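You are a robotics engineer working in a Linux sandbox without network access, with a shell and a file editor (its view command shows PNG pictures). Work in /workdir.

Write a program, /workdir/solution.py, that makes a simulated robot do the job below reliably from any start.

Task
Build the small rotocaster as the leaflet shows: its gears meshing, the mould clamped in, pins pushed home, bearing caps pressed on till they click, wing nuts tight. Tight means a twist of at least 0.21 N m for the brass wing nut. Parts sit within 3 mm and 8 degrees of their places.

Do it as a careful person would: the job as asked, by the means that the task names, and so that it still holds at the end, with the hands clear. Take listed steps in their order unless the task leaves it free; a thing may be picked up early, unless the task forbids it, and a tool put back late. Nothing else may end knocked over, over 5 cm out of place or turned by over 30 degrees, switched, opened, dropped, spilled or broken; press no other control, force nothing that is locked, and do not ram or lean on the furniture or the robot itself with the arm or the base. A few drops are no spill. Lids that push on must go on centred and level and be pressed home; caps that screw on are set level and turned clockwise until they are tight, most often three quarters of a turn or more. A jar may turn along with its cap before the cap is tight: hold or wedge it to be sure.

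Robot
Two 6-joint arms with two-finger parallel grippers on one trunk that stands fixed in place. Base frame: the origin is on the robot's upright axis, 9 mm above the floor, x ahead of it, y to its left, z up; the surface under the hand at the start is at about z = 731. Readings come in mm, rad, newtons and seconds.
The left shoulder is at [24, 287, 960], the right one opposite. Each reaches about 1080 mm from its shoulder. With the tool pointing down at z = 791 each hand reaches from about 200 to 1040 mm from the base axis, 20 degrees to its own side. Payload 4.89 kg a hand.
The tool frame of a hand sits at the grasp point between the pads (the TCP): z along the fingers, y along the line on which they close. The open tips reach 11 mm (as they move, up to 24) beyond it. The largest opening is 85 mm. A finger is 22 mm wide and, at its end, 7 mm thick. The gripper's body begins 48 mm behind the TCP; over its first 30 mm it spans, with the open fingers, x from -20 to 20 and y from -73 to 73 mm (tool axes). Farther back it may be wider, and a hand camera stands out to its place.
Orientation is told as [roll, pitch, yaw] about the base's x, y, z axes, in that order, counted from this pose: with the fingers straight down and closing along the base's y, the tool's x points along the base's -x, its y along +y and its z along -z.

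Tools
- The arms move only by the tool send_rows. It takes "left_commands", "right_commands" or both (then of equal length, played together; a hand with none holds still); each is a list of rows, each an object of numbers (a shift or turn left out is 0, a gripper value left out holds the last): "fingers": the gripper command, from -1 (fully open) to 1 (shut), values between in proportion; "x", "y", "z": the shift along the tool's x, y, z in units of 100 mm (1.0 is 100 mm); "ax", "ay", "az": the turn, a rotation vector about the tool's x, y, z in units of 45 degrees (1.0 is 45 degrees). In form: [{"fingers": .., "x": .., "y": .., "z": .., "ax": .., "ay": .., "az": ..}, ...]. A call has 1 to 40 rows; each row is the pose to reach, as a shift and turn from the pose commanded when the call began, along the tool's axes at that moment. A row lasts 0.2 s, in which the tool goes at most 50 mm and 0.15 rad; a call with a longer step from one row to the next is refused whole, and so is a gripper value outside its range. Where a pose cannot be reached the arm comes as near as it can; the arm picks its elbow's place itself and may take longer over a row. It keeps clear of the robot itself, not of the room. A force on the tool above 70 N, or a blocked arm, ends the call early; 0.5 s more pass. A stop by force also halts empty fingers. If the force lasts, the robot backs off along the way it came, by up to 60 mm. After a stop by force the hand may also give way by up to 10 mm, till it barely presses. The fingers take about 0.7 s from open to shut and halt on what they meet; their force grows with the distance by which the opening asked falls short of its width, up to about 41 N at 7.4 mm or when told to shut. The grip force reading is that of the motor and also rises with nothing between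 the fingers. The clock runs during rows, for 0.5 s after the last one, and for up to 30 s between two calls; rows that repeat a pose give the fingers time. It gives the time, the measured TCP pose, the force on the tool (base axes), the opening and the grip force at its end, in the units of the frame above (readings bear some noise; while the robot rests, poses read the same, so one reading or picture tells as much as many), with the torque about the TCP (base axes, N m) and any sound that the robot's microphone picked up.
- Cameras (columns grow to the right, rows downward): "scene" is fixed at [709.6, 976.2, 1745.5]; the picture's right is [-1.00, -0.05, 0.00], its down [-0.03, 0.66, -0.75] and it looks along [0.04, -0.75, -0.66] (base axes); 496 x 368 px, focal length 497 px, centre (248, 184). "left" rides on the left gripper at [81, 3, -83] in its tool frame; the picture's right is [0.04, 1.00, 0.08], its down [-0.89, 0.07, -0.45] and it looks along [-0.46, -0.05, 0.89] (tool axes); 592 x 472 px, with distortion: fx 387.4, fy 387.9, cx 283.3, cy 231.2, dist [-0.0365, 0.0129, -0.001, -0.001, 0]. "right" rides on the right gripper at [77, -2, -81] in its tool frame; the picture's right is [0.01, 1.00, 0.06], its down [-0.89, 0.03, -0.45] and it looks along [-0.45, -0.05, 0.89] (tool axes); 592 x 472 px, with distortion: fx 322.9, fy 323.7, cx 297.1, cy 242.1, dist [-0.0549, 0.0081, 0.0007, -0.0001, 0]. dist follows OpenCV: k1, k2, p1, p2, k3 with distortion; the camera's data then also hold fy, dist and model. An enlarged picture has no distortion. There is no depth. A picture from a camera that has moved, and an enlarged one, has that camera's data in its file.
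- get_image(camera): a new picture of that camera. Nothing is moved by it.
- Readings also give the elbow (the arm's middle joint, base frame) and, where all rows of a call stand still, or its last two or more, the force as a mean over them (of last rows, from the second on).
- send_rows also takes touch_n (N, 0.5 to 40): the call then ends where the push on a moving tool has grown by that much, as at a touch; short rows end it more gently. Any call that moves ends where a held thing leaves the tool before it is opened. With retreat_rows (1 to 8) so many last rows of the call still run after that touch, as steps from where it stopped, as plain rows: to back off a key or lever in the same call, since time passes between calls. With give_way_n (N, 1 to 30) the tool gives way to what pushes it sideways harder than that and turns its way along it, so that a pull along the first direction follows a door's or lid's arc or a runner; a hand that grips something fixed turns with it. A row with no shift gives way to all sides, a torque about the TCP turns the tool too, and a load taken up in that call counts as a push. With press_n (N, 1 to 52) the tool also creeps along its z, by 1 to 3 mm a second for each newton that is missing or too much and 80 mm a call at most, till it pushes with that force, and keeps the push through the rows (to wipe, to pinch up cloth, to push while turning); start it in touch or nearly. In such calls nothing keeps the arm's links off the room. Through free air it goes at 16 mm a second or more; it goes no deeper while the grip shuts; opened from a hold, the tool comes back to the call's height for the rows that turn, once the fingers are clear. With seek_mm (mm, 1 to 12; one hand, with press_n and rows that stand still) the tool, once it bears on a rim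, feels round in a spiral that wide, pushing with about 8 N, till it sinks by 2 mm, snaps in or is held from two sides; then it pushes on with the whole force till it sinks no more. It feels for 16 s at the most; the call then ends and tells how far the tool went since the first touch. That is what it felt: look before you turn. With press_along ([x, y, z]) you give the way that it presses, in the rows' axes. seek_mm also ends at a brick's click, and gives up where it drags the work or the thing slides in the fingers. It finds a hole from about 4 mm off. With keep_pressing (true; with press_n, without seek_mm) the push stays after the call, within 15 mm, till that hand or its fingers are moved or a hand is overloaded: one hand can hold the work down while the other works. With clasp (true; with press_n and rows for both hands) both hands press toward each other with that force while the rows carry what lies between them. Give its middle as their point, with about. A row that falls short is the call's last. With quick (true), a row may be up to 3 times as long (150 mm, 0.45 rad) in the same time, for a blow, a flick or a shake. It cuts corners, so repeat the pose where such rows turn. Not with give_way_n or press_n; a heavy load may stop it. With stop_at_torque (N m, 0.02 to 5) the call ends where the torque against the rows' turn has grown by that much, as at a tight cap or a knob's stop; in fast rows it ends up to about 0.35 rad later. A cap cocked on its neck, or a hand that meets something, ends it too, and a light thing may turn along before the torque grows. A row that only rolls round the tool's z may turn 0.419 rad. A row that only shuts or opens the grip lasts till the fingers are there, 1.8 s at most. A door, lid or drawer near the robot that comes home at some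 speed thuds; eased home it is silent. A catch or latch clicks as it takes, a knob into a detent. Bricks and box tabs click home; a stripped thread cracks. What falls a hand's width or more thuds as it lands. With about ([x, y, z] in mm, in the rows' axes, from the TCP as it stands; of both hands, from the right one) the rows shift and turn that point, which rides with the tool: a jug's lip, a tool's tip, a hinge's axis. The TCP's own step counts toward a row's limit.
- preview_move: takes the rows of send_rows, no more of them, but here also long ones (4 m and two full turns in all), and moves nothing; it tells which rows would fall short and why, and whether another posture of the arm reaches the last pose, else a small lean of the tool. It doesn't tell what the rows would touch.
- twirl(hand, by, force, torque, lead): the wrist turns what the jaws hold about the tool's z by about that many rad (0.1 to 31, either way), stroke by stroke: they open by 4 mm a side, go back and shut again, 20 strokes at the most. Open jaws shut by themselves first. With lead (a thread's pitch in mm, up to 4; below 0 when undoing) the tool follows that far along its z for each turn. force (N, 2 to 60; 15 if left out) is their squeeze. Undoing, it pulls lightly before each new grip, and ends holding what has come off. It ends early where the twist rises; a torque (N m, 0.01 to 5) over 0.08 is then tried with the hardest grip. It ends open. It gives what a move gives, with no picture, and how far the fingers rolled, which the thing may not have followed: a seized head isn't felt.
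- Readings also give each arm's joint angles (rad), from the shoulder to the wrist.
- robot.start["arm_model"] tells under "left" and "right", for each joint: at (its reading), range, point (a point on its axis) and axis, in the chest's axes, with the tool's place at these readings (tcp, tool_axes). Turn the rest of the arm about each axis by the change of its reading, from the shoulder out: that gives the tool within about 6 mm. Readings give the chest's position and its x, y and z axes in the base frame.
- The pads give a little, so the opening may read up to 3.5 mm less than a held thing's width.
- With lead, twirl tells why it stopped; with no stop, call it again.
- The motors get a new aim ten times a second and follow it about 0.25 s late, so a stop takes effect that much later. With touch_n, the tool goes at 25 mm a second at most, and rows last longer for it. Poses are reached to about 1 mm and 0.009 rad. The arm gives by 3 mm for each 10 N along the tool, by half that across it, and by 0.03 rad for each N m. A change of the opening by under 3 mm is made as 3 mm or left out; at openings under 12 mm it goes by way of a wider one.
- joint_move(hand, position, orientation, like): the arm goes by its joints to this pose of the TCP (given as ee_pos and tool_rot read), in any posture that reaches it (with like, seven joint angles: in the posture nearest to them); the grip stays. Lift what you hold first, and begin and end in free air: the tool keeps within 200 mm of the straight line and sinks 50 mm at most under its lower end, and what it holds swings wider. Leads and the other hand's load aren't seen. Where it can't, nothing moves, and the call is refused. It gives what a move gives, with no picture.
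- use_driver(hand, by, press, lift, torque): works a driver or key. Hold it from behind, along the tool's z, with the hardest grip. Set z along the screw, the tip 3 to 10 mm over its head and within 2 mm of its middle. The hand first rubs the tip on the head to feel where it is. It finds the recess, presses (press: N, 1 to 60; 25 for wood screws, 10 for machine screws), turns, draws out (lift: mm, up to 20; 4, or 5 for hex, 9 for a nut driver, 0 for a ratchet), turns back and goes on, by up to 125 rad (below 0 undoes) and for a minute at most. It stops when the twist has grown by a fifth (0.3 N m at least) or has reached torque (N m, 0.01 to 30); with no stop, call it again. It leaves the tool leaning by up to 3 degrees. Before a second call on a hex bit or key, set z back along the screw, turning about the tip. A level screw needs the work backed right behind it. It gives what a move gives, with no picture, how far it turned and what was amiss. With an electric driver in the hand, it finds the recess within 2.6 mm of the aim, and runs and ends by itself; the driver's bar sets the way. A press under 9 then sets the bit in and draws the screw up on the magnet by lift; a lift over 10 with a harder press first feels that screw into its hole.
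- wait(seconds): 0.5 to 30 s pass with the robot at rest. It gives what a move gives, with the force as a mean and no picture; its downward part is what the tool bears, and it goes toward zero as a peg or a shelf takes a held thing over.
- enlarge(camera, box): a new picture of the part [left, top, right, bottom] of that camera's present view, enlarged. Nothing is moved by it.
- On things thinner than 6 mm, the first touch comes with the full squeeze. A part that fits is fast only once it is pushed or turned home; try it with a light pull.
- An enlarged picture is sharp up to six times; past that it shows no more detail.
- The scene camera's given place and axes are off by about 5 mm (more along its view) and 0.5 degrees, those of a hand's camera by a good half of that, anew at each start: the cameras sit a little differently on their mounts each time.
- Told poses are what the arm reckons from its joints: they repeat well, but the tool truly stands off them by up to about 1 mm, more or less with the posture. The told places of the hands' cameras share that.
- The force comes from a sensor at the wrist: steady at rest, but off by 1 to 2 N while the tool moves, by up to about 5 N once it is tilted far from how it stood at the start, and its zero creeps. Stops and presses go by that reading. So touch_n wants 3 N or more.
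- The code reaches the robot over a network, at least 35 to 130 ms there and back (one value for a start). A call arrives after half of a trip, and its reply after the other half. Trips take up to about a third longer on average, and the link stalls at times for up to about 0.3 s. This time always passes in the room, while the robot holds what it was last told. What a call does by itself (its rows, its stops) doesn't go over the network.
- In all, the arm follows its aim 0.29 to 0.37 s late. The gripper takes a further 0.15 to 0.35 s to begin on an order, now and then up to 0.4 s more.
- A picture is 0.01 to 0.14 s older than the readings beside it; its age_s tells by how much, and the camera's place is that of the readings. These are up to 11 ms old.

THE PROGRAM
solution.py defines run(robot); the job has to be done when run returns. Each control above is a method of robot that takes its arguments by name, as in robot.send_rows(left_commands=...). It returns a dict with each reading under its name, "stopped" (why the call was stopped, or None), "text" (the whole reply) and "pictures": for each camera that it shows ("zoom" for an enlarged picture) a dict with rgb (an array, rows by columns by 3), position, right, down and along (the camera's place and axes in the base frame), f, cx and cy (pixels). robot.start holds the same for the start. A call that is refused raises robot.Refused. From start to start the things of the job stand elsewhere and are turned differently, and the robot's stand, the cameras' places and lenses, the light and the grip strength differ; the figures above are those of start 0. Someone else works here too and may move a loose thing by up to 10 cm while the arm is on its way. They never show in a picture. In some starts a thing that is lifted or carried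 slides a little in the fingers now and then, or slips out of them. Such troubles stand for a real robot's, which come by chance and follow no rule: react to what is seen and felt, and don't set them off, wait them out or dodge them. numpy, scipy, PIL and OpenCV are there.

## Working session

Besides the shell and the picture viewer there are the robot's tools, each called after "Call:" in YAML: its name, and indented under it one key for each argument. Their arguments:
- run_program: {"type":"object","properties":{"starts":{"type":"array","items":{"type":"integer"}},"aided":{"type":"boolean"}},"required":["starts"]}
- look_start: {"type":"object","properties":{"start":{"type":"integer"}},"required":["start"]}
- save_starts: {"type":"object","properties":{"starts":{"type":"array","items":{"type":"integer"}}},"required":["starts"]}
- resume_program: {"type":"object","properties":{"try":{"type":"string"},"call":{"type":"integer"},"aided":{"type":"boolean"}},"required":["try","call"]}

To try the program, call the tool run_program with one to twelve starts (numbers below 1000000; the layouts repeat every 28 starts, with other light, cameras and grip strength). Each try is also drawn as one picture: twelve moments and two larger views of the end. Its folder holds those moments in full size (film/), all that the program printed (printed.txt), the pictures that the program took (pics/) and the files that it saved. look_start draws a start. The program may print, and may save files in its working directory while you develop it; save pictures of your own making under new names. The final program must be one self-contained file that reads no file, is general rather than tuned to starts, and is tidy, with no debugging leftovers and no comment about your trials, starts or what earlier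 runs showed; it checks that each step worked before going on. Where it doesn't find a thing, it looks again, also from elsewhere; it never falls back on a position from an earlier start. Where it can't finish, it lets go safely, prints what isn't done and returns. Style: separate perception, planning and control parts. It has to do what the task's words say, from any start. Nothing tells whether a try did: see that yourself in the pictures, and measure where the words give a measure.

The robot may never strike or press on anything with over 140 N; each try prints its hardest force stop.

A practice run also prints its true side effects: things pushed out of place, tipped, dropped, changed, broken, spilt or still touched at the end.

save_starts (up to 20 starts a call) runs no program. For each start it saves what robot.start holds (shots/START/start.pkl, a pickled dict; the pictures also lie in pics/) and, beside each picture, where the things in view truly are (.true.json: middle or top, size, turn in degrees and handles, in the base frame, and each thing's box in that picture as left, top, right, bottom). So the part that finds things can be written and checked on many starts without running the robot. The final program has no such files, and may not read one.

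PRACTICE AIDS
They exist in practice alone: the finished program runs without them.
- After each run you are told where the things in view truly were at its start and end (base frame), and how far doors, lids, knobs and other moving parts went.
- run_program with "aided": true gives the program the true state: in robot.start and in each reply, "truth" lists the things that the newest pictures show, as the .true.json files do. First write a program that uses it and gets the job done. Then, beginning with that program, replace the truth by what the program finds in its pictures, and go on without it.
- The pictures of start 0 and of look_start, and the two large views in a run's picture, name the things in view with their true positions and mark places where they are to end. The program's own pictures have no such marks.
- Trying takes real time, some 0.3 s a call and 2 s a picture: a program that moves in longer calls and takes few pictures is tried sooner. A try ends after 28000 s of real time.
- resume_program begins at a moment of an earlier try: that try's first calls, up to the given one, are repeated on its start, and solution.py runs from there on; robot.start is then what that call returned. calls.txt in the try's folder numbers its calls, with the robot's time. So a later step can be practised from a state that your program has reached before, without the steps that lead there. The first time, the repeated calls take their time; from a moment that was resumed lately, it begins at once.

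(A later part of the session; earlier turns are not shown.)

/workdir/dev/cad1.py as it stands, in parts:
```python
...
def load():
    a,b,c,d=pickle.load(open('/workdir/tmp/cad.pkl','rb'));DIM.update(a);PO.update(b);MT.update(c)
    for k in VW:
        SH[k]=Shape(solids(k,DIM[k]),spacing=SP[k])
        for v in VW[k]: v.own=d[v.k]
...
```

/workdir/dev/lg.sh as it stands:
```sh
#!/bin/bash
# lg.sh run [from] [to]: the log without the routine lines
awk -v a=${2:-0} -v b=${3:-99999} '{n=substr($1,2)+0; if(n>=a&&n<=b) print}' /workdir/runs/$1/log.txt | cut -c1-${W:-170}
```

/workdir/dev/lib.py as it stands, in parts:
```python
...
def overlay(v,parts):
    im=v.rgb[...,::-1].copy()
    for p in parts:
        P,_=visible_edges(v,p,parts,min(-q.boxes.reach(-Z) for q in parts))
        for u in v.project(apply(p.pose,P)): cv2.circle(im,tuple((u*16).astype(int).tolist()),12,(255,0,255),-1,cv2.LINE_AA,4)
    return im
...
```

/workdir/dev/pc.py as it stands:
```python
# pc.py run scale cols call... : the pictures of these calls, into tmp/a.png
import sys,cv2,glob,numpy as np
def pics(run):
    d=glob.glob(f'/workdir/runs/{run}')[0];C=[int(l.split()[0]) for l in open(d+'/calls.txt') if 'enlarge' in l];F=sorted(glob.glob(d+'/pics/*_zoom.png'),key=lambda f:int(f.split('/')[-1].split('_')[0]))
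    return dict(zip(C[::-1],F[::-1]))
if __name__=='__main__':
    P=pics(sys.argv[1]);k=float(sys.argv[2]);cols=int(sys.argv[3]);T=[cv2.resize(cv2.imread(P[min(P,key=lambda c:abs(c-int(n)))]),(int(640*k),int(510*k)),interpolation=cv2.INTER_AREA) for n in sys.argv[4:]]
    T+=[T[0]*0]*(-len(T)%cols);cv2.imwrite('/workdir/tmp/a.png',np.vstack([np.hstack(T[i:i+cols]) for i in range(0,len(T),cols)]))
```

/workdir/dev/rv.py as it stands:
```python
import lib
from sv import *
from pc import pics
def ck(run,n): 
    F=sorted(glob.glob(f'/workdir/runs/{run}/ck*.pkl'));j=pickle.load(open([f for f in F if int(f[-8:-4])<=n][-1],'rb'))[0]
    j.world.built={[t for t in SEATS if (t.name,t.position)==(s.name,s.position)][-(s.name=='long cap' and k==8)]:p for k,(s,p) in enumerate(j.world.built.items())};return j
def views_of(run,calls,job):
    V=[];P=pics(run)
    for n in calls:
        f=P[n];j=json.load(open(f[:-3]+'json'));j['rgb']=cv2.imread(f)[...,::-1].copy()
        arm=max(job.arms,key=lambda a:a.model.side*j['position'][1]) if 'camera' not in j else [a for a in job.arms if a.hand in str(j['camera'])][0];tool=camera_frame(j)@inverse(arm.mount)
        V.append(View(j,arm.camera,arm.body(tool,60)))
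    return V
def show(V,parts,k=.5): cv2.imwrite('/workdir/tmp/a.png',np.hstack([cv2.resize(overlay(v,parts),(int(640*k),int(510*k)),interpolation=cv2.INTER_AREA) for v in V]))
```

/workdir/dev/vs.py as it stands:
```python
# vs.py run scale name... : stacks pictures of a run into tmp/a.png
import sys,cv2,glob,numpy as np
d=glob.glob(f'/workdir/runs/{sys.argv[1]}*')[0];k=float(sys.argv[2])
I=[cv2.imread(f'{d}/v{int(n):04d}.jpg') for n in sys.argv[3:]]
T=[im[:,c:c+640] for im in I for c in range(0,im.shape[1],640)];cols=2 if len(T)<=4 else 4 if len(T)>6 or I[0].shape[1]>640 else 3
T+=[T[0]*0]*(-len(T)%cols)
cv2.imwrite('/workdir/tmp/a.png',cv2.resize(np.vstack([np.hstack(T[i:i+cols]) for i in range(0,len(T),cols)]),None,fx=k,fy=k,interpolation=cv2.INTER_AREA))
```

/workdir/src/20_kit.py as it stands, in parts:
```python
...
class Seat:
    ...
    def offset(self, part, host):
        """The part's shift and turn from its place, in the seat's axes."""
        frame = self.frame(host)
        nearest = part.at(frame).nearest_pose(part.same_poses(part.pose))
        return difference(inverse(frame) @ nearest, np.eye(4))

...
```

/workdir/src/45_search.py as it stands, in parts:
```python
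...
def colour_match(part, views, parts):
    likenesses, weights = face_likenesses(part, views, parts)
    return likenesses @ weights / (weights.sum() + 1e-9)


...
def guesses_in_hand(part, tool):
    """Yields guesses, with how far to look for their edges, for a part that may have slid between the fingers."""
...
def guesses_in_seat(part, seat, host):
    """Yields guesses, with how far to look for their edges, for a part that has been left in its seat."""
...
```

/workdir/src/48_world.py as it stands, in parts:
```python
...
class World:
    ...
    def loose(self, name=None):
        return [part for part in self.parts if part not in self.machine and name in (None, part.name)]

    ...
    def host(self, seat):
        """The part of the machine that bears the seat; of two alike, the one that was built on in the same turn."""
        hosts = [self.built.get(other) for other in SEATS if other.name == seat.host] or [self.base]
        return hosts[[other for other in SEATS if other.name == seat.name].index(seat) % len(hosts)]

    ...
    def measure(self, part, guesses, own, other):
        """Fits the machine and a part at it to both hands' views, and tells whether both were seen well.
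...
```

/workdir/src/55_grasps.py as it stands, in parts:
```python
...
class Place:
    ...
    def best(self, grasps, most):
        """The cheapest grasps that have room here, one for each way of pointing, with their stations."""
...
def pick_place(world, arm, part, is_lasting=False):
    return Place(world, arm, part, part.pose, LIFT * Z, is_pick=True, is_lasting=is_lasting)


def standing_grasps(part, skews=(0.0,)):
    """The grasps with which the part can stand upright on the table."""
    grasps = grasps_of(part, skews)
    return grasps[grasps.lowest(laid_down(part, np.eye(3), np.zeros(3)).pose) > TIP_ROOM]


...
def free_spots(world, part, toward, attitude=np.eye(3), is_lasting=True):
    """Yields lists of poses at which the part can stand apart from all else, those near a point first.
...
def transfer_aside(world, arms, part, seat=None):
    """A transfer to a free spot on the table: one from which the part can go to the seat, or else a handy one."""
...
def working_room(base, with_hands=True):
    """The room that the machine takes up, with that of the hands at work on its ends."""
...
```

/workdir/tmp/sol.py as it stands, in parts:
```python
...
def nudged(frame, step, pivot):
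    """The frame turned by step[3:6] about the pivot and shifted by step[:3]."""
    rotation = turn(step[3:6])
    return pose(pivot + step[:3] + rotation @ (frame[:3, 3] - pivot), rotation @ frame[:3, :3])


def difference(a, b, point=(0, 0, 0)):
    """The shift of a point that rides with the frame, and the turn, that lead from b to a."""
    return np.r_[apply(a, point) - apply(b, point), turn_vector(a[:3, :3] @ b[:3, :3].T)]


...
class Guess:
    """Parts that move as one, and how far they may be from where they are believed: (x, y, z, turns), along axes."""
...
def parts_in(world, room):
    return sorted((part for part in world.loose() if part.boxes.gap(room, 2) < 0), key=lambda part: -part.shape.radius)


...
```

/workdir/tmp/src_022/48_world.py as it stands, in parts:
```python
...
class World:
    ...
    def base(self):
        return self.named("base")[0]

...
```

View /workdir/tmp/a.png

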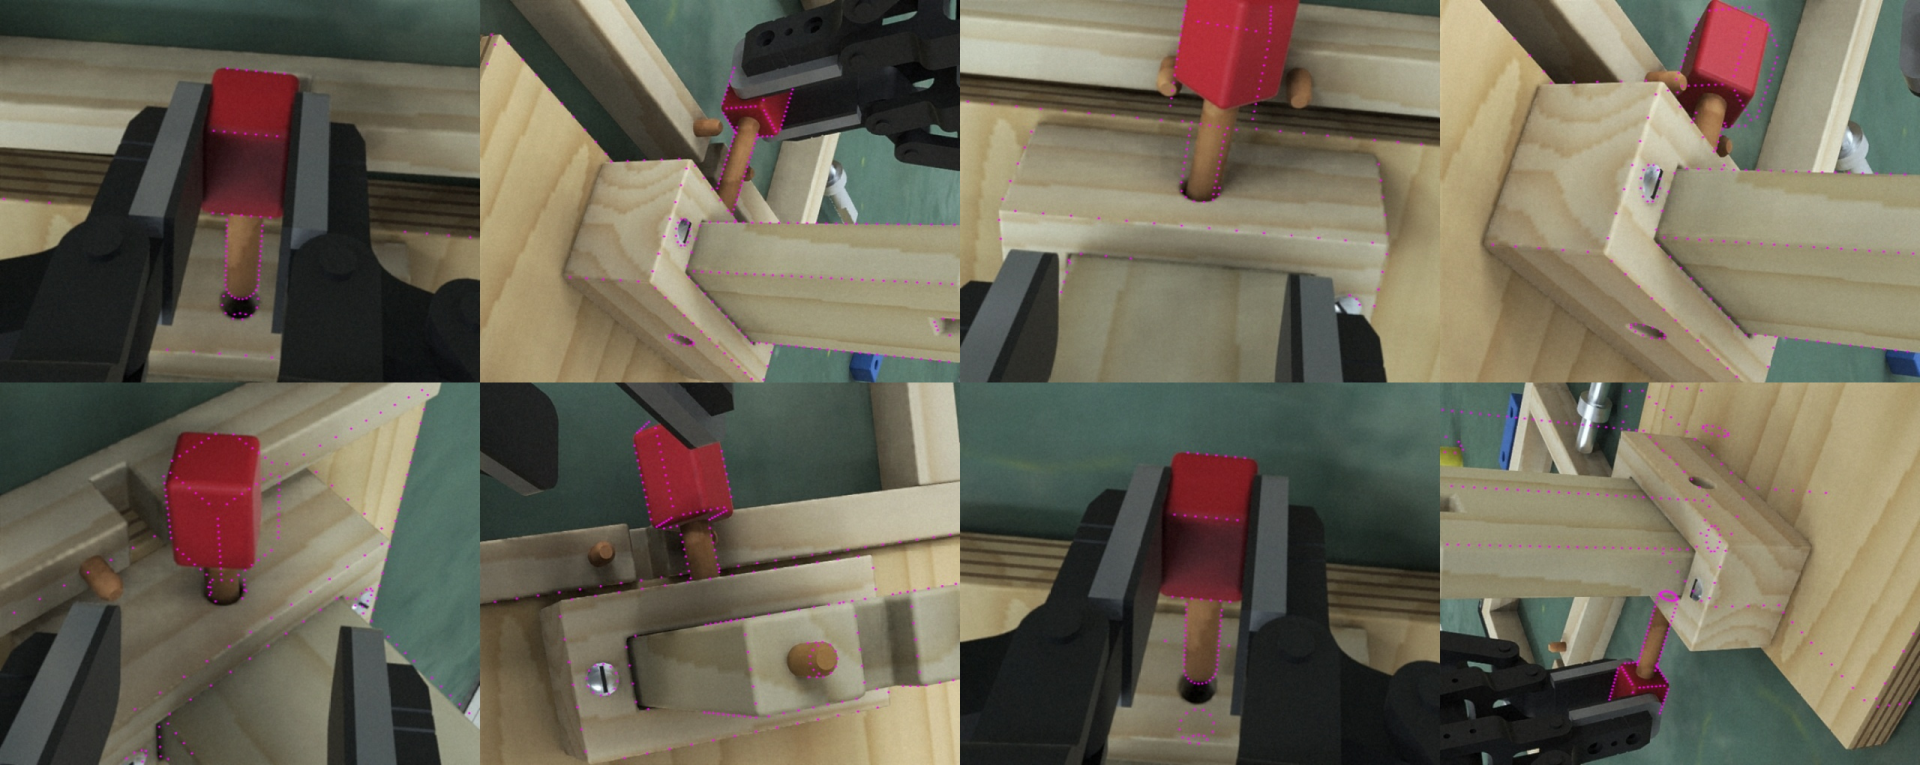

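```bash
cd /workdir; W=150 dev/lg.sh 024_start46 0 116 | grep -E "site|grip|machine"; W=150 dev/lg.sh 024_start46 320 324;  cd dev; python3 pc.py 024_start46 0.6 3 319 321 323 353 355 357
```

```text
[33] site [ 800. -100.] 100.0 2.74 36.34
[33] site [ 780. -100.] 70.0 2.37 1004.75
[33] site [780. -50.] 100.0 2.59 32.41
[33] site [ 780. -100.] 110.0 2.83 36.5
[38] grip upright right -0.05 0.1 0.0 0.26
[50] grip pin right -0.19 0.98 0.83 0.26
[62] grip long cap left -0.05 2.43 1.5 20.0
[74] grip long cap left -0.05 0.85 0.83 0.26
[86] grip short cap left -0.33 0.85 0.83 0.26
[96] machine 0 0.96 251 [ 0.47 -0.22 -0.   -0.   -0.   -0.  ]
[99] grip base right -0.04 0.12 0.0 10.0
[103] machine 0 0.97 273 [ 2.75  0.51 -0.   -0.   -0.   -0.  ]
[108] grip rest right 0.21 4.33 3.0 20.0
[323] machine 41 0.47 1538 [-4.16  0.63  0.   -0.   -0.    0.  ]
[323] review rest 0.79 0.49 4.16
[323] review rest 0.91 0.54 2.06
[323] review upright 0.62 0.46 15.45
[323] review upright 0.39 1.38 2.36
[323] review inner frame 0.61 0.71 1.57
[323] review mould 0.0 0.05 3.2
[323] review clamp bar 0.49 0.05 0.77
[323] review crank 0.54 0.79 1.53
[323] review long cap 0.92 0.82 1.24
[323] review long cap 0.9 0.61 1.71
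[323] review short cap 0.12 1.02 2.62
[323] review short cap 0.88 1.47 1.19
[323] review pin 0.63 0.7 6.81
[323] review wing nut 0.69 1.14 0.66
[323] review wing nut 0.0 0.0 0.0
[323] review outer frame 0.79 1.26 0.69
[323] spot pin 0.77 2.26 [780.48 323.68 750.79]
```

View /workdir/tmp/a.png

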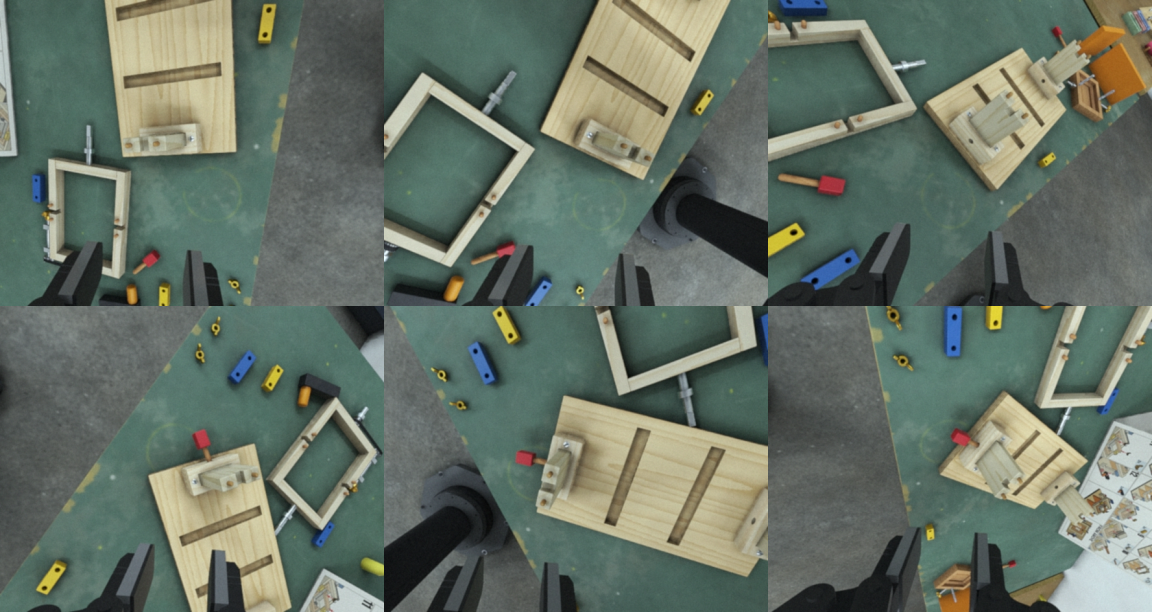

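```bash
cd /workdir/dev; export OMP_NUM_THREADS=1 OPENBLAS_NUM_THREADS=1; cat > t1.py <<'E'
from rv import *
w,name,place,V=pickle.load(open('../runs/024_start46/d0323.pkl','rb'))
for st in [(0,0),(0,25),(0,22),(-4,22),(0,50),(25,25),(0,-25)]:
  for spans in [(16, 11, 7, 4, 2.5, 1.5),(7,4,2.5,1.5)]:
    g=Guess([p.at(nudged(p.pose,np.r_[st,0,0,0,0],w.base.centre)) for p in w.machine],LEVEL_DOUBT)
    t0=time.time();fit([g],V,w.loose()+g.parts,spans,w.floor);print(st,len(spans),round(g.agreement,2),difference(g.parts[0].pose,w.base.pose),round(colour_match(g.parts[0],V,w.loose()+g.parts),2),round(time.time()-t0,2))
show(V,w.machine,.8)
j=pickle.load(open('../runs/024_start46/ck0172.pkl','rb'))[0];w=j.world
print([p.name for p in parts_in(w,working_room(w.base))],w.moved)
p=w.loose('outer frame')[0];t=transfer_aside(w,j.arms,p);print(t is not None, len(list(free_spots(w,p,p.centre))),[len(pick_place(w,a,p).best(standing_grasps(p),60)[1]) for a in j.arms])
E
python3 t1.py
```

```text
(0, 0) 6 0.47 [-4.16  0.63  0.   -0.   -0.    0.  ] 0.85 0.2
(0, 0) 4 0.33 [-2.05  0.79 -0.   -0.    0.   -0.01] 0.85 0.06
(0, 25) 6 0.48 [-5.16 19.29 -0.    0.    0.   -0.02] 0.89 0.08
(0, 25) 4 0.26 [ 0.18 24.14  0.   -0.    0.   -0.  ] 0.81 0.06
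(0, 22) 6 0.56 [-6.24 18.44 -0.01  0.    0.   -0.01] 0.91 0.08
(0, 22) 4 0.46 [ 0.26 19.89 -0.01 -0.    0.    0.  ] 0.83 0.06
(-4, 22) 6 0.79 [-7.77 17.97 -0.01  0.   -0.    0.01] 0.92 0.09
(-4, 22) 4 0.46 [-6.02 19.53 -0.   -0.    0.   -0.01] 0.9 0.06
(0, 50) 6 0.24 [ 0.02 48.65  0.    0.    0.    0.  ] 0.73 0.08
(0, 50) 4 0.25 [ 0.3  49.66 -0.   -0.   -0.    0.  ] 0.72 0.06
(25, 25) 6 0.4 [25.02 24.42 -0.01 -0.   -0.    0.  ] 0.69 0.08
(25, 25) 4 0.4 [25.22 24.48 -0.01 -0.   -0.    0.  ] 0.68 0.06
(0, -25) 6 0.32 [  0.79 -24.24   0.01   0.     0.     0.  ] 0.82 0.08
(0, -25) 4 0.32 [  0.81 -24.64   0.01   0.     0.     0.01] 0.81 0.06
[] ['upright', 'pin', 'long cap', 'long cap', 'short cap', 'rest', 'clamp bar']
True 20 [27, 2]
```

View /workdir/tmp/a.png

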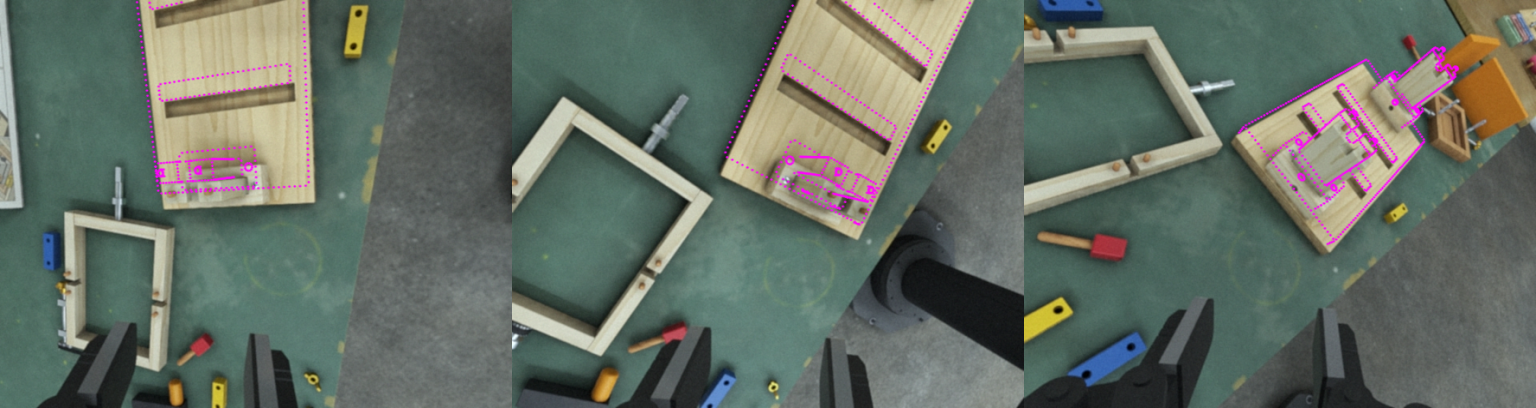

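```bash
cd /workdir; F='review|drawn'; W=130 dev/lg.sh 024_start54 93 125 | grep -Ev $F; echo; W=130 dev/lg.sh 024_start54 255 436 | grep -E "seated|pushed| in |measure"; echo; W=130 dev/lg.sh 024_start54 890 1016 | grep -Ev $F
```

```text
[94] confirm short cap 0.71
[94] == built 0 t 197 real 273 wing nut
[97] machine 0 0.57 226 [ 0.81  0.29  0.   -0.   -0.   -0.  ]
[101] SETBACK the fingers didn't close properly on the base
[101] == built 0 t 211 real 280 wing nut
[103] machine 0 0.58 224 [-0.25  0.12  0.   -0.   -0.   -0.  ]
[107] SETBACK the fingers didn't close properly on the base
[107] == built 0 t 219 real 285 wing nut
[109] machine 2 0.94 265 [  0.16 -20.61   0.    -0.    -0.     0.  ]
[109] SETBACK the base has shifted
[109] == built 0 t 221 real 286 wing nut
[112] machine 0 0.96 197 [ 0.17 -0.52  0.    0.    0.    0.  ]
[115] grip base left -0.28 0.42 0.0 10.0
[119] machine 0 0.97 198 [0.84 0.5  0.   0.   0.   0.  ]
[119] == built 0 t 250 real 307 wing nut
[121] confirm upright 0.54
[124] grip upright right -0.11 -1.11 0.0 0.26
[125] no route right 18.0 -72.84 [728.36  44.71 925.3 ]

[255] measure 93 r92 b96 u89 p70
[258] measure 91 r93 b96 u85 p68
[264] measure 90 r91 b93 u87 p70
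[265] in [-0.28  0.11 10.32]
[266] stopped in row 3 (right hand): it sank and bears again, or is held from two sides; the com 
[267] in [3.32 0.51 3.42]
[271] pushed [  3.2   1.5 -26. ] False
[277] measure 44 r94 b53 u40 p51
[277] seated rest [0.34 1.13 3.5 ] [ 1.97  0.11 -1.28]
[287] pushed [  3.49   2.41 -27.27] False
[294] measure 55 r95 b72 u44 p58
[294] seated rest [0.   2.06 2.55] [ 2.07  0.23 -0.91]
[304] pushed [  2.35   0.43 -25.31] False
[312] measure 87 r96 b96 u89 p50
[312] seated rest [ 0.36  0.26 -0.12] [ 0.14 -0.04  0.06]
[323] measure 87 r93 b95 u87 p64 r90
[332] measure 88 r93 b92 u82 p68 r87
[333] in [-0.05  0.43  9.69]
[337] measure 91 r92 b95 u81 p62 r88
[345] measure 89 r92 b92 u84 p67 r88
[350] measure 92 r93 b95 u85 p72 r92
[353] measure 89 r91 b93 u81 p73 r83
[356] in [0.71 0.59 9.98]
[357] stopped in row 3 (right hand): it sank and bears again, or is held from two sides; the com 
[358] in [-2.59  0.09  3.58]
[362] pushed [  5.2   1.1 -27.2] False
[369] measure 89 r96 b95 u92 p59 r90
[369] seated rest [0.28 3.63 2.7 ] [2.03 0.18 0.17]
[379] pushed [  3.38   0.44 -29.88] False
[386] measure 94 r95 b95 u91 p68 r89
[386] seated rest [0.22 3.65 2.51] [ 1.97  0.28 -0.14]
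[396] pushed [  2.19   2.04 -25.89] False
[403] measure 91 r88 b96 u94 p55 r79
[403] seated rest [ 1.14 -1.17  2.54] [-0.51 -0.01  0.19]
[412] pushed [  3.44   0.66 -25.53] False
[419] measure 93 r93 b94 u91 p67 r87
[419] seated rest [0.79 2.23 1.52] [0.91 0.03 0.04]
[430] pushed [  0.04  -0.93 -26.71] False

[893] twists [ 0.13  0.14  0.12  0.14  0.17  0.17  0.21  0.19  0.19  0.18  0.16  0.14  0.09  0.04  0.01 -0.04]
[906] twists [0.07 0.22 0.24 0.26 0.33 0.3  0.37 0.32 0.31 0.35 0.38 0.41]
[911] measure 83 w91 o87 l86 i93 s93 c89
[911] seated wing nut [-0.07 -0.13  0.27] [ 0.5   1.16 62.65]
[911] == built 16 t 1676 real 1741
[913] confirm crank 0.71
[916] grip crank left -0.23 1.6 1.5 0.26
[918] stopped in row 15 (left hand): the held thing left the tool; the commanded pose is now the 
[918] SETBACK the crank has slipped out of the fingers
[918] == built 16 t 1694 real 1750
[918] dropped crank [747.55 162.7  119.65]
[926] machine 0 0.82 2561 [ 0.46 -1.44  0.04  0.    0.    0.01]
[926] spot crank 0.69 1.77 [773.93 122.49 748.56]
[932] stray crank 0.88 1.79 [773.53 122.8   11.87] [ 0. -0. -1.] True
[934] confirm crank 0.9
[937] grip crank left -0.04 2.18 1.17 40.26
[938] no route left 7.91 18.0 [692.12 215.26 811.59]
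[939] stopped in row 8 (left hand): the held thing left the tool; the commanded pose is now the  
[939] SETBACK the crank has slipped out of the fingers
[939] == built 16 t 1744 real 1788
[939] dropped crank [767.83 314.37  61.77]
[946] machine 0 0.81 1522 [-1.83  0.72  0.02  0.   -0.   -0.01]
[946] spot crank 0.76 1.71 [773.1  281.88 748.27]
[952] stray crank 0.86 1.55 [773.33 281.89  11.65] [ 0.01  0.   -1.  ] True
[952] no route right 18.0 -12.78 [713.4  292.68 788.17]
[956] confirm crank 0.79
[959] grip crank right -0.04 5.62 1.83 59.96
[965] == built 16 t 1810 real 1837 crank
[972] machine 0 0.76 1208 [ 1.6  -0.5   0.02  0.    0.    0.  ]
[972] spot crank 0.72 1.82 [679.24 251.79 749.13]
[978] stray crank 0.73 1.89 [678.8  251.64  11.51] [ 0. -0.  1.] True
[980] confirm crank 0.69
[983] grip crank left -0.23 1.15 1.5 9.88
[988] measure 80 c87 b90 u81 p70 o77 l94
[988] line up [-5.65 12.07 -0.45] [0.92 0.61 0.11]
[991] measure 85 c89 b91 u76 p78 o78 l92
[991] line up [ 0.34  0.02 -0.06] [-0.09  0.17  0.06]
[994] in [ 1.25 -2.09  0.29]
[999] pushed [  2.9 -12.8  -0.6] False
[1006] measure 78 c91 b91 u85 p71 o94 l94
[1006] seated crank [ 0.06 -0.09 -0.56] [ 6.06  0.22 -0.2 ]
[1006] == built 17 t 1887 real 1908
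[1015] machine 0 0.78 8550 [-0.08 -0.67  0.07 -0.    0.   -0.  ]
[1015] == built 17 t 1907 real 1920
```

```bash
cd /workdir; cat > dev/ins.py <<'E'
# per kind: how the entries went
import sys,glob,re,collections
D=collections.defaultdict(list)
for f in sorted(sum([glob.glob(f'/workdir/runs/{a}*/log.txt') for a in sys.argv[1:]],[])):
    k=None;n=0
    for l in open(f):
        if m:=re.match(r'\[\d+\] grip ([a-z ]+) (left|right)',l): k=m[1];n=0;lu=0;sk=0
        elif '] line up' in l: lu+=1
        elif re.match(r'\[\d+\] in ',l): n+=1
        elif '] seek' in l: sk+=1
        elif ('seated' in l or 'SETBACK' in l) and n: D[k].append((n,lu,sk,f.split('/')[-2][4:].replace('start','')+l.split()[0]));n=0
for k,v in D.items(): print(k,len(v),'lineups',round(sum(x[1] for x in v)/len(v),1),[(x[3],x[0],x[2]) for x in v if x[0]>1])
E
python3 dev/ins.py 023 024; W=130 dev/lg.sh 024_start54 245 358 | grep -E "line up|grip| in "; python3 dev/vs.py 024_start54 0.75 264 353
```

```text
upright 22 lineups 2.5 []
pin 18 lineups 2.4 []
rest 14 lineups 3.7 [('54[277]', 3, 1), ('54[369]', 3, 1)]
outer frame 7 lineups 2.6 []
long cap 14 lineups 2.4 []
inner frame 7 lineups 2.6 []
short cap 14 lineups 2.3 []
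mould 7 lineups 2.7 []
clamp bar 7 lineups 2.3 []
wing nut 13 lineups 2.2 []
crank 6 lineups 3.0 []
[250] line up [ 0.33 -0.03  0.4 ] [0.33 0.41 0.02]
[251] in [ 0.65 -0.12 10.54]
[255] line up [ 1.35 -0.61  1.11] [ 0.13 -0.17 -0.08]
[258] line up [0.65 0.34 0.11] [ 0.11 -0.4  -0.09]
[264] line up [-0.22 -0.04 -0.25] [0.15 0.32 0.06]
[265] in [-0.28  0.11 10.32]
[266] stopped in row 3 (right hand): it sank and bears again, or is held from two sides; the com 
[267] in [3.32 0.51 3.42]
[282] grip rest right -0.23 0.0 0.0 1.72
[300] grip rest left -0.23 -0.96 0.0 8.26
[317] grip rest right -0.23 0.08 0.0 0.26
[323] line up [-0.77  0.31 18.33] [ 0.73 -2.05  0.42]
[332] line up [0.34 0.28 0.36] [ 0.26 -0.7   0.02]
[333] in [-0.05  0.43  9.69]
[337] line up [-0.92 -1.64  0.13] [-0.3  -0.11 -0.18]
[345] line up [ 0.54  0.55 -0.25] [ 0.34 -0.54 -0.02]
[350] line up [ 0.14 -0.45  0.32] [0.03 0.2  0.41]
[353] line up [ 0.54  0.24 -0.43] [-0.15 -0.35  0.02]
[356] in [0.71 0.59 9.98]
[357] stopped in row 3 (right hand): it sank and bears again, or is held from two sides; the com 
[358] in [-2.59  0.09  3.58]
```

View /workdir/tmp/a.png

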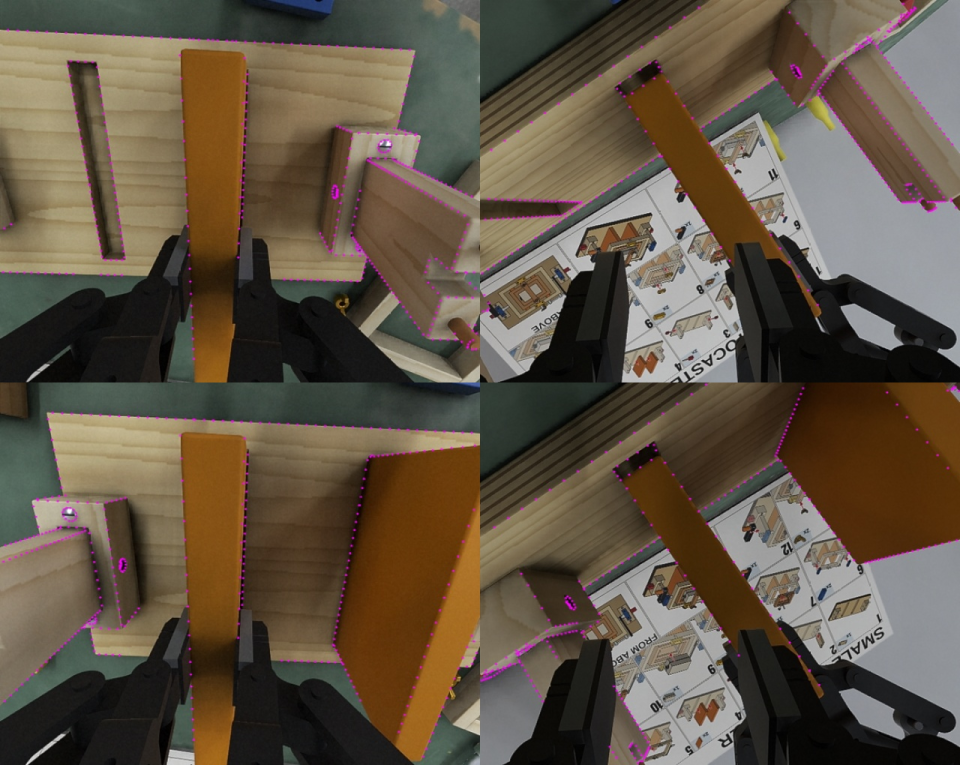

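```bash
cd /workdir; F='review|drawn|== built'; W=130 dev/lg.sh 024_start49 885 990 | grep -Ev "$F"; echo; W=130 dev/lg.sh 024_start52 890 1135 | grep -Ev "$F" | grep -v "^.1[0]\(0[0-9]\|1[0-9]\|2[0-9]\|3[0-9]\|4[0-9]\)"; grep -h "seated crank" runs/02[34]*/log.txt | cut -c1-80
```

```text
[885] grip crank left -0.16 2.91 1.83 10.0
[890] measure 77 c87 b92 u83 p31 o59 l95
[890] line up [ 2.07 16.54  1.1 ] [ 0.15 -0.47 -1.07]
[894] measure 77 c88 b92 u82 p49 o51 l94
[894] line up [-0.09 -0.49  0.02] [0.26 0.04 0.17]
[897] in [-0.67 -2.55 -0.26]
[902] pushed [ -2.7 -13.    0.5] False
[910] measure 80 c72 b79 u88 o38 l98
[910] seated crank [-2.62  1.62  0.97] [ 3.63 -0.89 -0.16]
[910] SETBACK the crank isn't home
[910] no route left 18.0 -6.15 [899.71 128.28 934.36]
[919] grip crank left -0.16 4.29 1.83 29.29
[923] pushed [ -3.24 -13.63  -1.55] False
[931] measure 79 c30 b75 u86 p37 o49 l95
[931] SETBACK the crank wasn't seen in its seat
[938] machine 16 0.52 4288 [-2.05 -1.73  0.02  0.   -0.   -0.  ]
[938] spot crank 0.62 2.0 [859.71  91.61 869.36]
[944] stray crank 0.79 1.93 [859.41  91.53 122.51] [0.   0.1  0.99] True
[951] grip crank left -0.16 4.98 1.83 40.21
[954] pushed [ -2.08 -11.95  -1.06] False
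[962] measure 75 c93 b88 u86 p65 o63 l98 i69 s81
[962] seated crank [-2.79 -0.02 -0.34] [ 6.44 -0.44 -0.21]
[962] SETBACK the crank isn't home
[969] grip crank left -0.16 6.42 1.83 49.83
[972] pushed [ -2.35 -12.12   0.57] False
[980] measure 70 c56 b89 u83 p42 r79 o54 l92 i67 s60 s74 m84 c79
[980] seated crank [-2.47 -0.22  0.54] [-0.66  1.34  1.18]
[989] machine 0 0.61 9485 [-1.44 -2.13  0.05  0.   -0.   -0.  ]

[892] measure 74 w90 o91 l89 i91 s96 c94
[892] seated wing nut [0.24 0.23 0.61] [ 0.51  0.68 82.84]
[894] confirm crank 0.62
[897] grip crank left 0.14 1.83 1.5 10.0
[902] measure 71 c84 b82 u81 p56 o40 l97
[902] line up [-2.18 11.07 -0.01] [ 1.61 -0.23 -0.12]
[907] measure 75 c86 b87 u74 p61 o43 l98
[907] line up [-0.4   0.07  0.03] [-0.16  0.03 -0.08]
[907] SETBACK the machine can't be held from behind
[907] no route left 6.15 -27.24 [653.55 363.21 786.64]
[914] confirm crank 0.66
[916] confirm crank 0.58
[919] grip crank left -0.26 1.71 1.5 0.26
[924] measure 77 c81 b59 u90 p78 o43 l96
[924] line up [-1.72 12.98  0.93] [1.62 0.25 0.34]
[929] measure 76 c82 b80 u81 p78 o44 l96
[929] line up [ 0.53  0.64 -0.47] [ 0.01 -0.12 -0.2 ]
[933] measure 79 c84 b84 u83 p78 o40 l97
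[933] line up [-0.22 -0.31  0.08] [0.33 0.42 0.26]
[933] SETBACK the machine can't be held from behind
[939] confirm crank 0.69
[941] confirm crank 0.65
[944] grip crank left -0.26 2.84 1.5 0.26
[949] measure 78 c77 b68 u83 p78 o43 l97
[949] line up [-1.41 13.16  1.14] [1.12 0.42 0.16]
[958] measure 82 c83 b76 u84 p77 o43 l97
[958] line up [-0.22  0.15 -0.11] [-1.28 -0.23  0.16]
[961] measure 81 c82 b82 u88 p78 o44 l96
[961] line up [ 0.07  0.41 -0.11] [ 0.85  0.33 -0.27]
[964] in [-1.5  11.26  0.87]
[971] pushed [  1.6 -12.9  -1.8] False
[979] measure 72 c92 b89 u73 p76 o32 l91
[979] seated crank [-2.95  1.43  0.54] [5.54 0.22 0.44]
[979] SETBACK the crank isn't home
[986] grip crank left -0.26 0.75 1.0 5.43
[989] pushed [  0.54 -12.62  -0.96] False
[997] measure 85 c94 b85 u81 o33 l94
[997] seated crank [-2.72  1.15  0.39] [ 6.3  -0.18  0.16]
[997] SETBACK the crank isn't home
[1051] measure 76 c51 b85 u72 p80 o19 l88
[1051] seated crank [-4.18 -0.92  0.78] [1.26 1.75 3.57]
[1051] SETBACK the crank isn't home
[1058] grip crank left 0.44 -3.05 1.0 11.37
[1062] pushed [  1.57 -12.96   0.97] False
[1070] measure 82 c26 b82 u51 o37 l94
[1070] SETBACK the crank wasn't seen in its seat
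[1077] machine 0 0.62 3572 [ 0.44 -3.16  0.03  0.   -0.   -0.  ]
[1077] spot crank 0.69 1.69 [757.43 280.06 861.95]
[1083] stray crank 0.73 1.92 [757.51 280.21 132.03] [-0.01  0.12  0.99] True
[1085] confirm clamp bar 0.19
[1085] SETBACK the clamp bar isn't where it was
[1091] machine 0 0.55 4114 [-0.52 -1.05  0.04  0.    0.    0.  ]
[1091] spot clamp bar 0.68 1.21 [746.48  84.22 912.85]
[1097] stray clamp bar 0.76 1.51 [746.7   84.36 182.81] [ 0.01 -0.   -1.  ] True
[1099] confirm clamp bar 0.62
[1102] grip clamp bar left -0.05 5.77 2.25 30.02
[1106] SETBACK the clamp bar is caught on something
[1112] machine 0 0.7 4160 [ 0.91 -0.01  0.03  0.    0.   -0.  ]
[1112] spot clamp bar 0.6 0.99 [659.83  -9.72 753.84]
[1119] stray clamp bar 0.41 1.96 [661.84  -7.94  21.69] [-0.22  0.02 -0.97] False
[1126] machine 0 0.71 4310 [-0.38  0.16  0.01  0.    0.   -0.  ]
[1126] spot mould 0.47 0.98 [1008.84  259.94  899.71]
[1132] stray mould 0.03 2.22 [1006.13  257.13  165.82] [-0.94 -0.32 -0.08] True
[1134] confirm wing nut 0.19
[1134] SETBACK the wing nut isn't where it was
[1204] seated crank True [-1.12  1.88  1.36] [ 6.55 -0.32  0.12]
[1223] seated crank True [-0.87  1.07  0.56] [5.92 0.78 0.35]
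[844] seated crank [-1.18 -0.73  0.71] [1.51 0.42 3.03]
[910] seated crank [-2.62  1.62  0.97] [ 3.63 -0.89 -0.16]
[962] seated crank [-2.79 -0.02 -0.34] [ 6.44 -0.44 -0.21]
[980] seated crank [-2.47 -0.22  0.54] [-0.66  1.34  1.18]
[979] seated crank [-2.95  1.43  0.54] [5.54 0.22 0.44]
[997] seated crank [-2.72  1.15  0.39] [ 6.3  -0.18  0.16]
[1015] seated crank [-4.1   0.23  0.34] [6.46 0.32 0.42]
[1033] seated crank [-3.84 -0.07  0.57] [2.84 1.12 1.89]
[1051] seated crank [-4.18 -0.92  0.78] [1.26 1.75 3.57]
[1006] seated crank [ 0.06 -0.09 -0.56] [ 6.06  0.22 -0.2 ]
[1070] seated crank [-0.38  0.32  0.05] [6.12 0.35 0.26]
```

```bash
cd /workdir; ls start0 start0/pics; python3 -c "
import cv2
im=cv2.imread('runs/024_start52/film.png');print(im.shape)"; ls runs/024_start52/film; python3 -c "
import json,glob
j=json.load(open(glob.glob('shots/0/pics/*scene*true.json')[0]));print(type(j)); print(json.dumps(j)[:1500])"
```

```text
start0:
pics

start0/pics:
000_left.json
000_left.png
000_right.json
000_right.png
000_scene.json
000_scene.png
(1000, 1280, 3)
00_0s.png
01_85s.png
02_131s.png
03_219s.png
04_351s.png
05_498s.png
06_780s.png
07_1019s.png
08_1269s.png
09_1564s.png
10_1829s.png
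11_2208s.png
<class 'dict'>
{"time_s": 0.0, "things": [{"name": "caster base", "centre": [904.0, -141.0, 758.0], "size": [331.0, 185.0, 53.0], "yaw": -102.0, "tilt": 0, "foot_top_z": [731.0, 784.0], "box": [150, 144, 243, 234]}, {"name": "caster upright", "centre": [856.0, -664.0, 793.0], "size": [18.0, 55.0, 123.0], "yaw": -59.0, "tilt": 0, "foot_top_z": [731.0, 854.0], "box": [220, 69, 236, 102]}, {"name": "locking pin", "centre": [710.0, 40.0, 740.0], "size": [18.0, 18.0, 64.0], "yaw": -112.0, "tilt": 90, "foot_top_z": [731.0, 749.0], "box": [255, 226, 268, 245]}, {"name": "loading rest", "centre": [806.0, -427.0, 784.0], "size": [18.0, 152.0, 106.0], "yaw": 5.0, "tilt": 0, "foot_top_z": [731.0, 837.0], "box": [234, 98, 242, 149]}, {"name": "caster upright", "centre": [935.0, -368.0, 793.0], "size": [18.0, 55.0, 123.0], "yaw": 138.0, "tilt": 0, "foot_top_z": [731.0, 854.0], "box": [189, 112, 207, 150]}, {"name": "locking pin", "centre": [637.0, -156.0, 740.0], "size": [18.0, 18.0, 64.0], "yaw": -70.0, "tilt": 90, "foot_top_z": [731.0, 749.0], "box": [282, 179, 293, 195]}, {"name": "loading rest", "centre": [1027.0, -512.0, 784.0], "size": [18.0, 152.0, 106.0], "yaw": -4.0, "tilt": 0, "foot_top_z": [731.0, 837.0], "box": [168, 84, 185, 133]}, {"name": "outer frame", "centre": [867.0, 176.0, 748.0], "size": [323.0, 179.0, 33.0], "yaw": 1.0, "tilt": 0, "foot_top_z": [731.0, 764.0], "box": [137, 241, 264, 302]}, {"name": "inner frame", "centre": [700.0, -432.0, 766.0], "size": [136.0, 185.0, 70.0], "yaw"
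```

View /workdir/runs/024_start52/film.png

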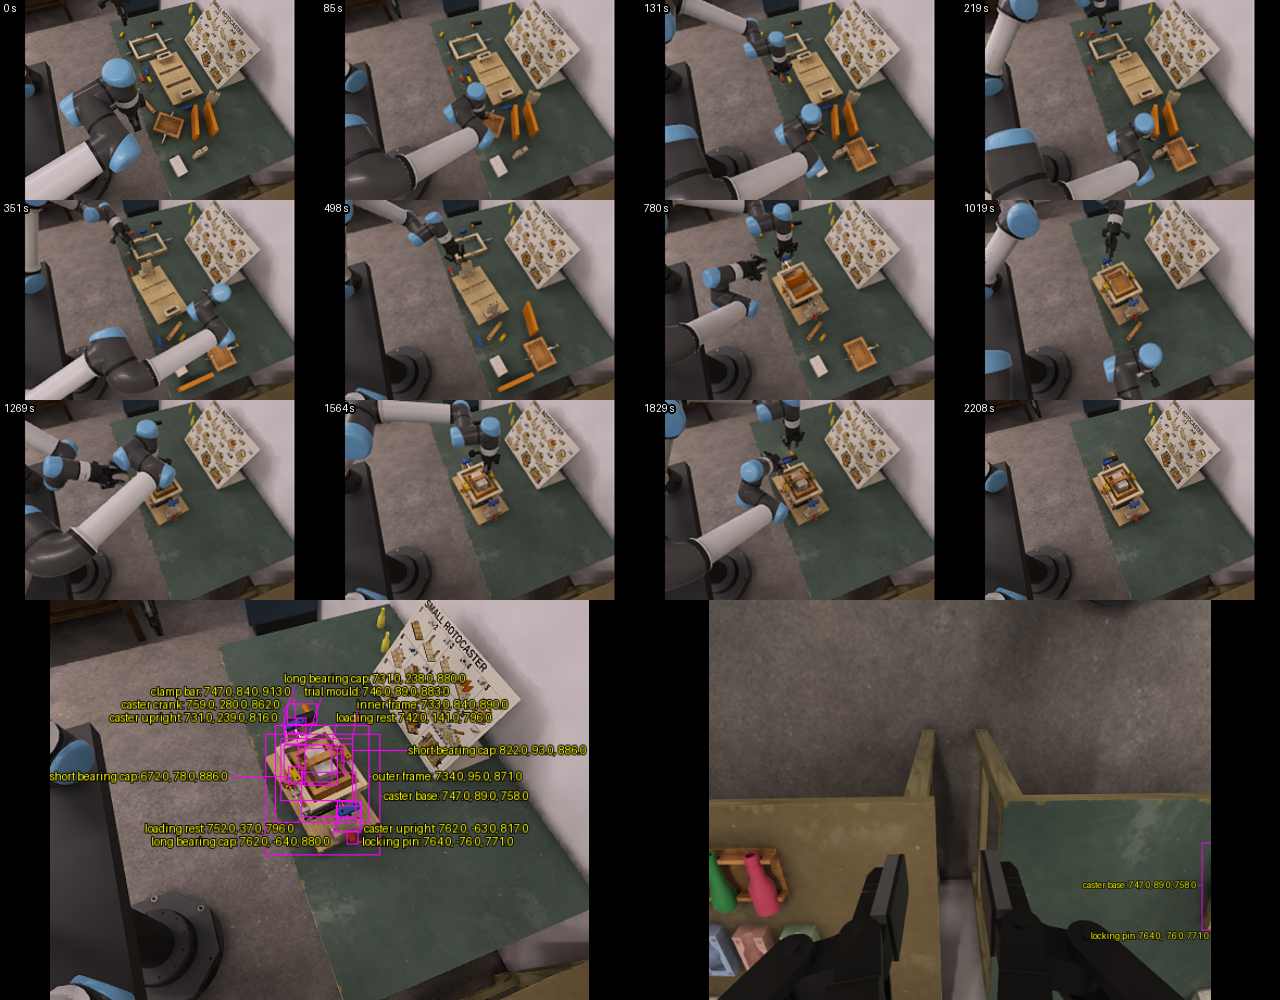

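View /workdir/start0/pics/000_scene.png

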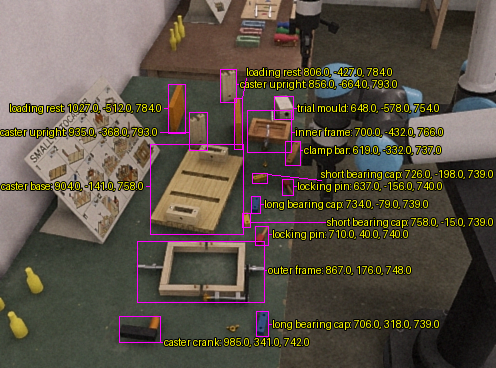

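```bash
cd /workdir/dev; export OMP_NUM_THREADS=1 OPENBLAS_NUM_THREADS=1; cat > t1.py <<'E'
from rv import *
T=[]
for run,n in (('024_start52',961),('024_start52',979),('024_start49',894)):
    w,part,x,own,other=pickle.load(open(f'../runs/{run}/d{n:04d}.pkl','rb'))
    seat=SEATS[-1];G=guesses_in_seat(part,seat,w.host(seat)) if isinstance(x,int) else guesses_in_hand(part,x)
    w.measure(part,G,own,other);print(w.scale,[(s.name,s.offset(w.built[s],w.host(s))[:3]) for s in SEATS[6:8]])
    T.append(np.hstack([overlay(v,[part,*w.machine]) for v in (own,other)]))
cv2.imwrite('../tmp/a.png',np.vstack(T)[::1,::1])
print(np.vstack(T).shape)
E
python3 t1.py; for s in 45 49 52 54 64; do grep "seated outer" ../runs/024_start$s/log.txt; done
```

```text
[0] measure 81 c82 b82 u88 p78 o44 l96
1.0423022364860555 [('outer frame', array([ 1.22, -0.37,  0.39])), ('long cap', array([ 0.12, -0.21, -0.46]))]
[0] measure 72 c92 b89 u73 p76 o32 l91
1.0423022364860555 [('outer frame', array([0.95, 0.11, 0.31])), ('long cap', array([ 0.02,  0.3 , -0.28]))]
[0] measure 77 c88 b92 u82 p49 o51 l94
0.964579047738388 [('outer frame', array([ 1.05, -0.84, -0.19])), ('long cap', array([-0.2 ,  0.19, -0.42]))]
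(1428, 1184, 3)
[402] seated outer frame [ 0.13 -0.21  0.32] [ 0.26 -0.02  0.26]
[302] seated outer frame [ 0.25 -0.06  0.46] [0.27 0.05 0.05]
[378] seated outer frame [-0.09 -0.25  0.25] [ 0.21  0.04 -0.02]
[457] seated outer frame [-0.03  0.02  0.19] [0.15 0.02 0.13]
[385] seated outer frame [-0.34  0.64  0.03] [-0.12  0.03 -0.05]
```

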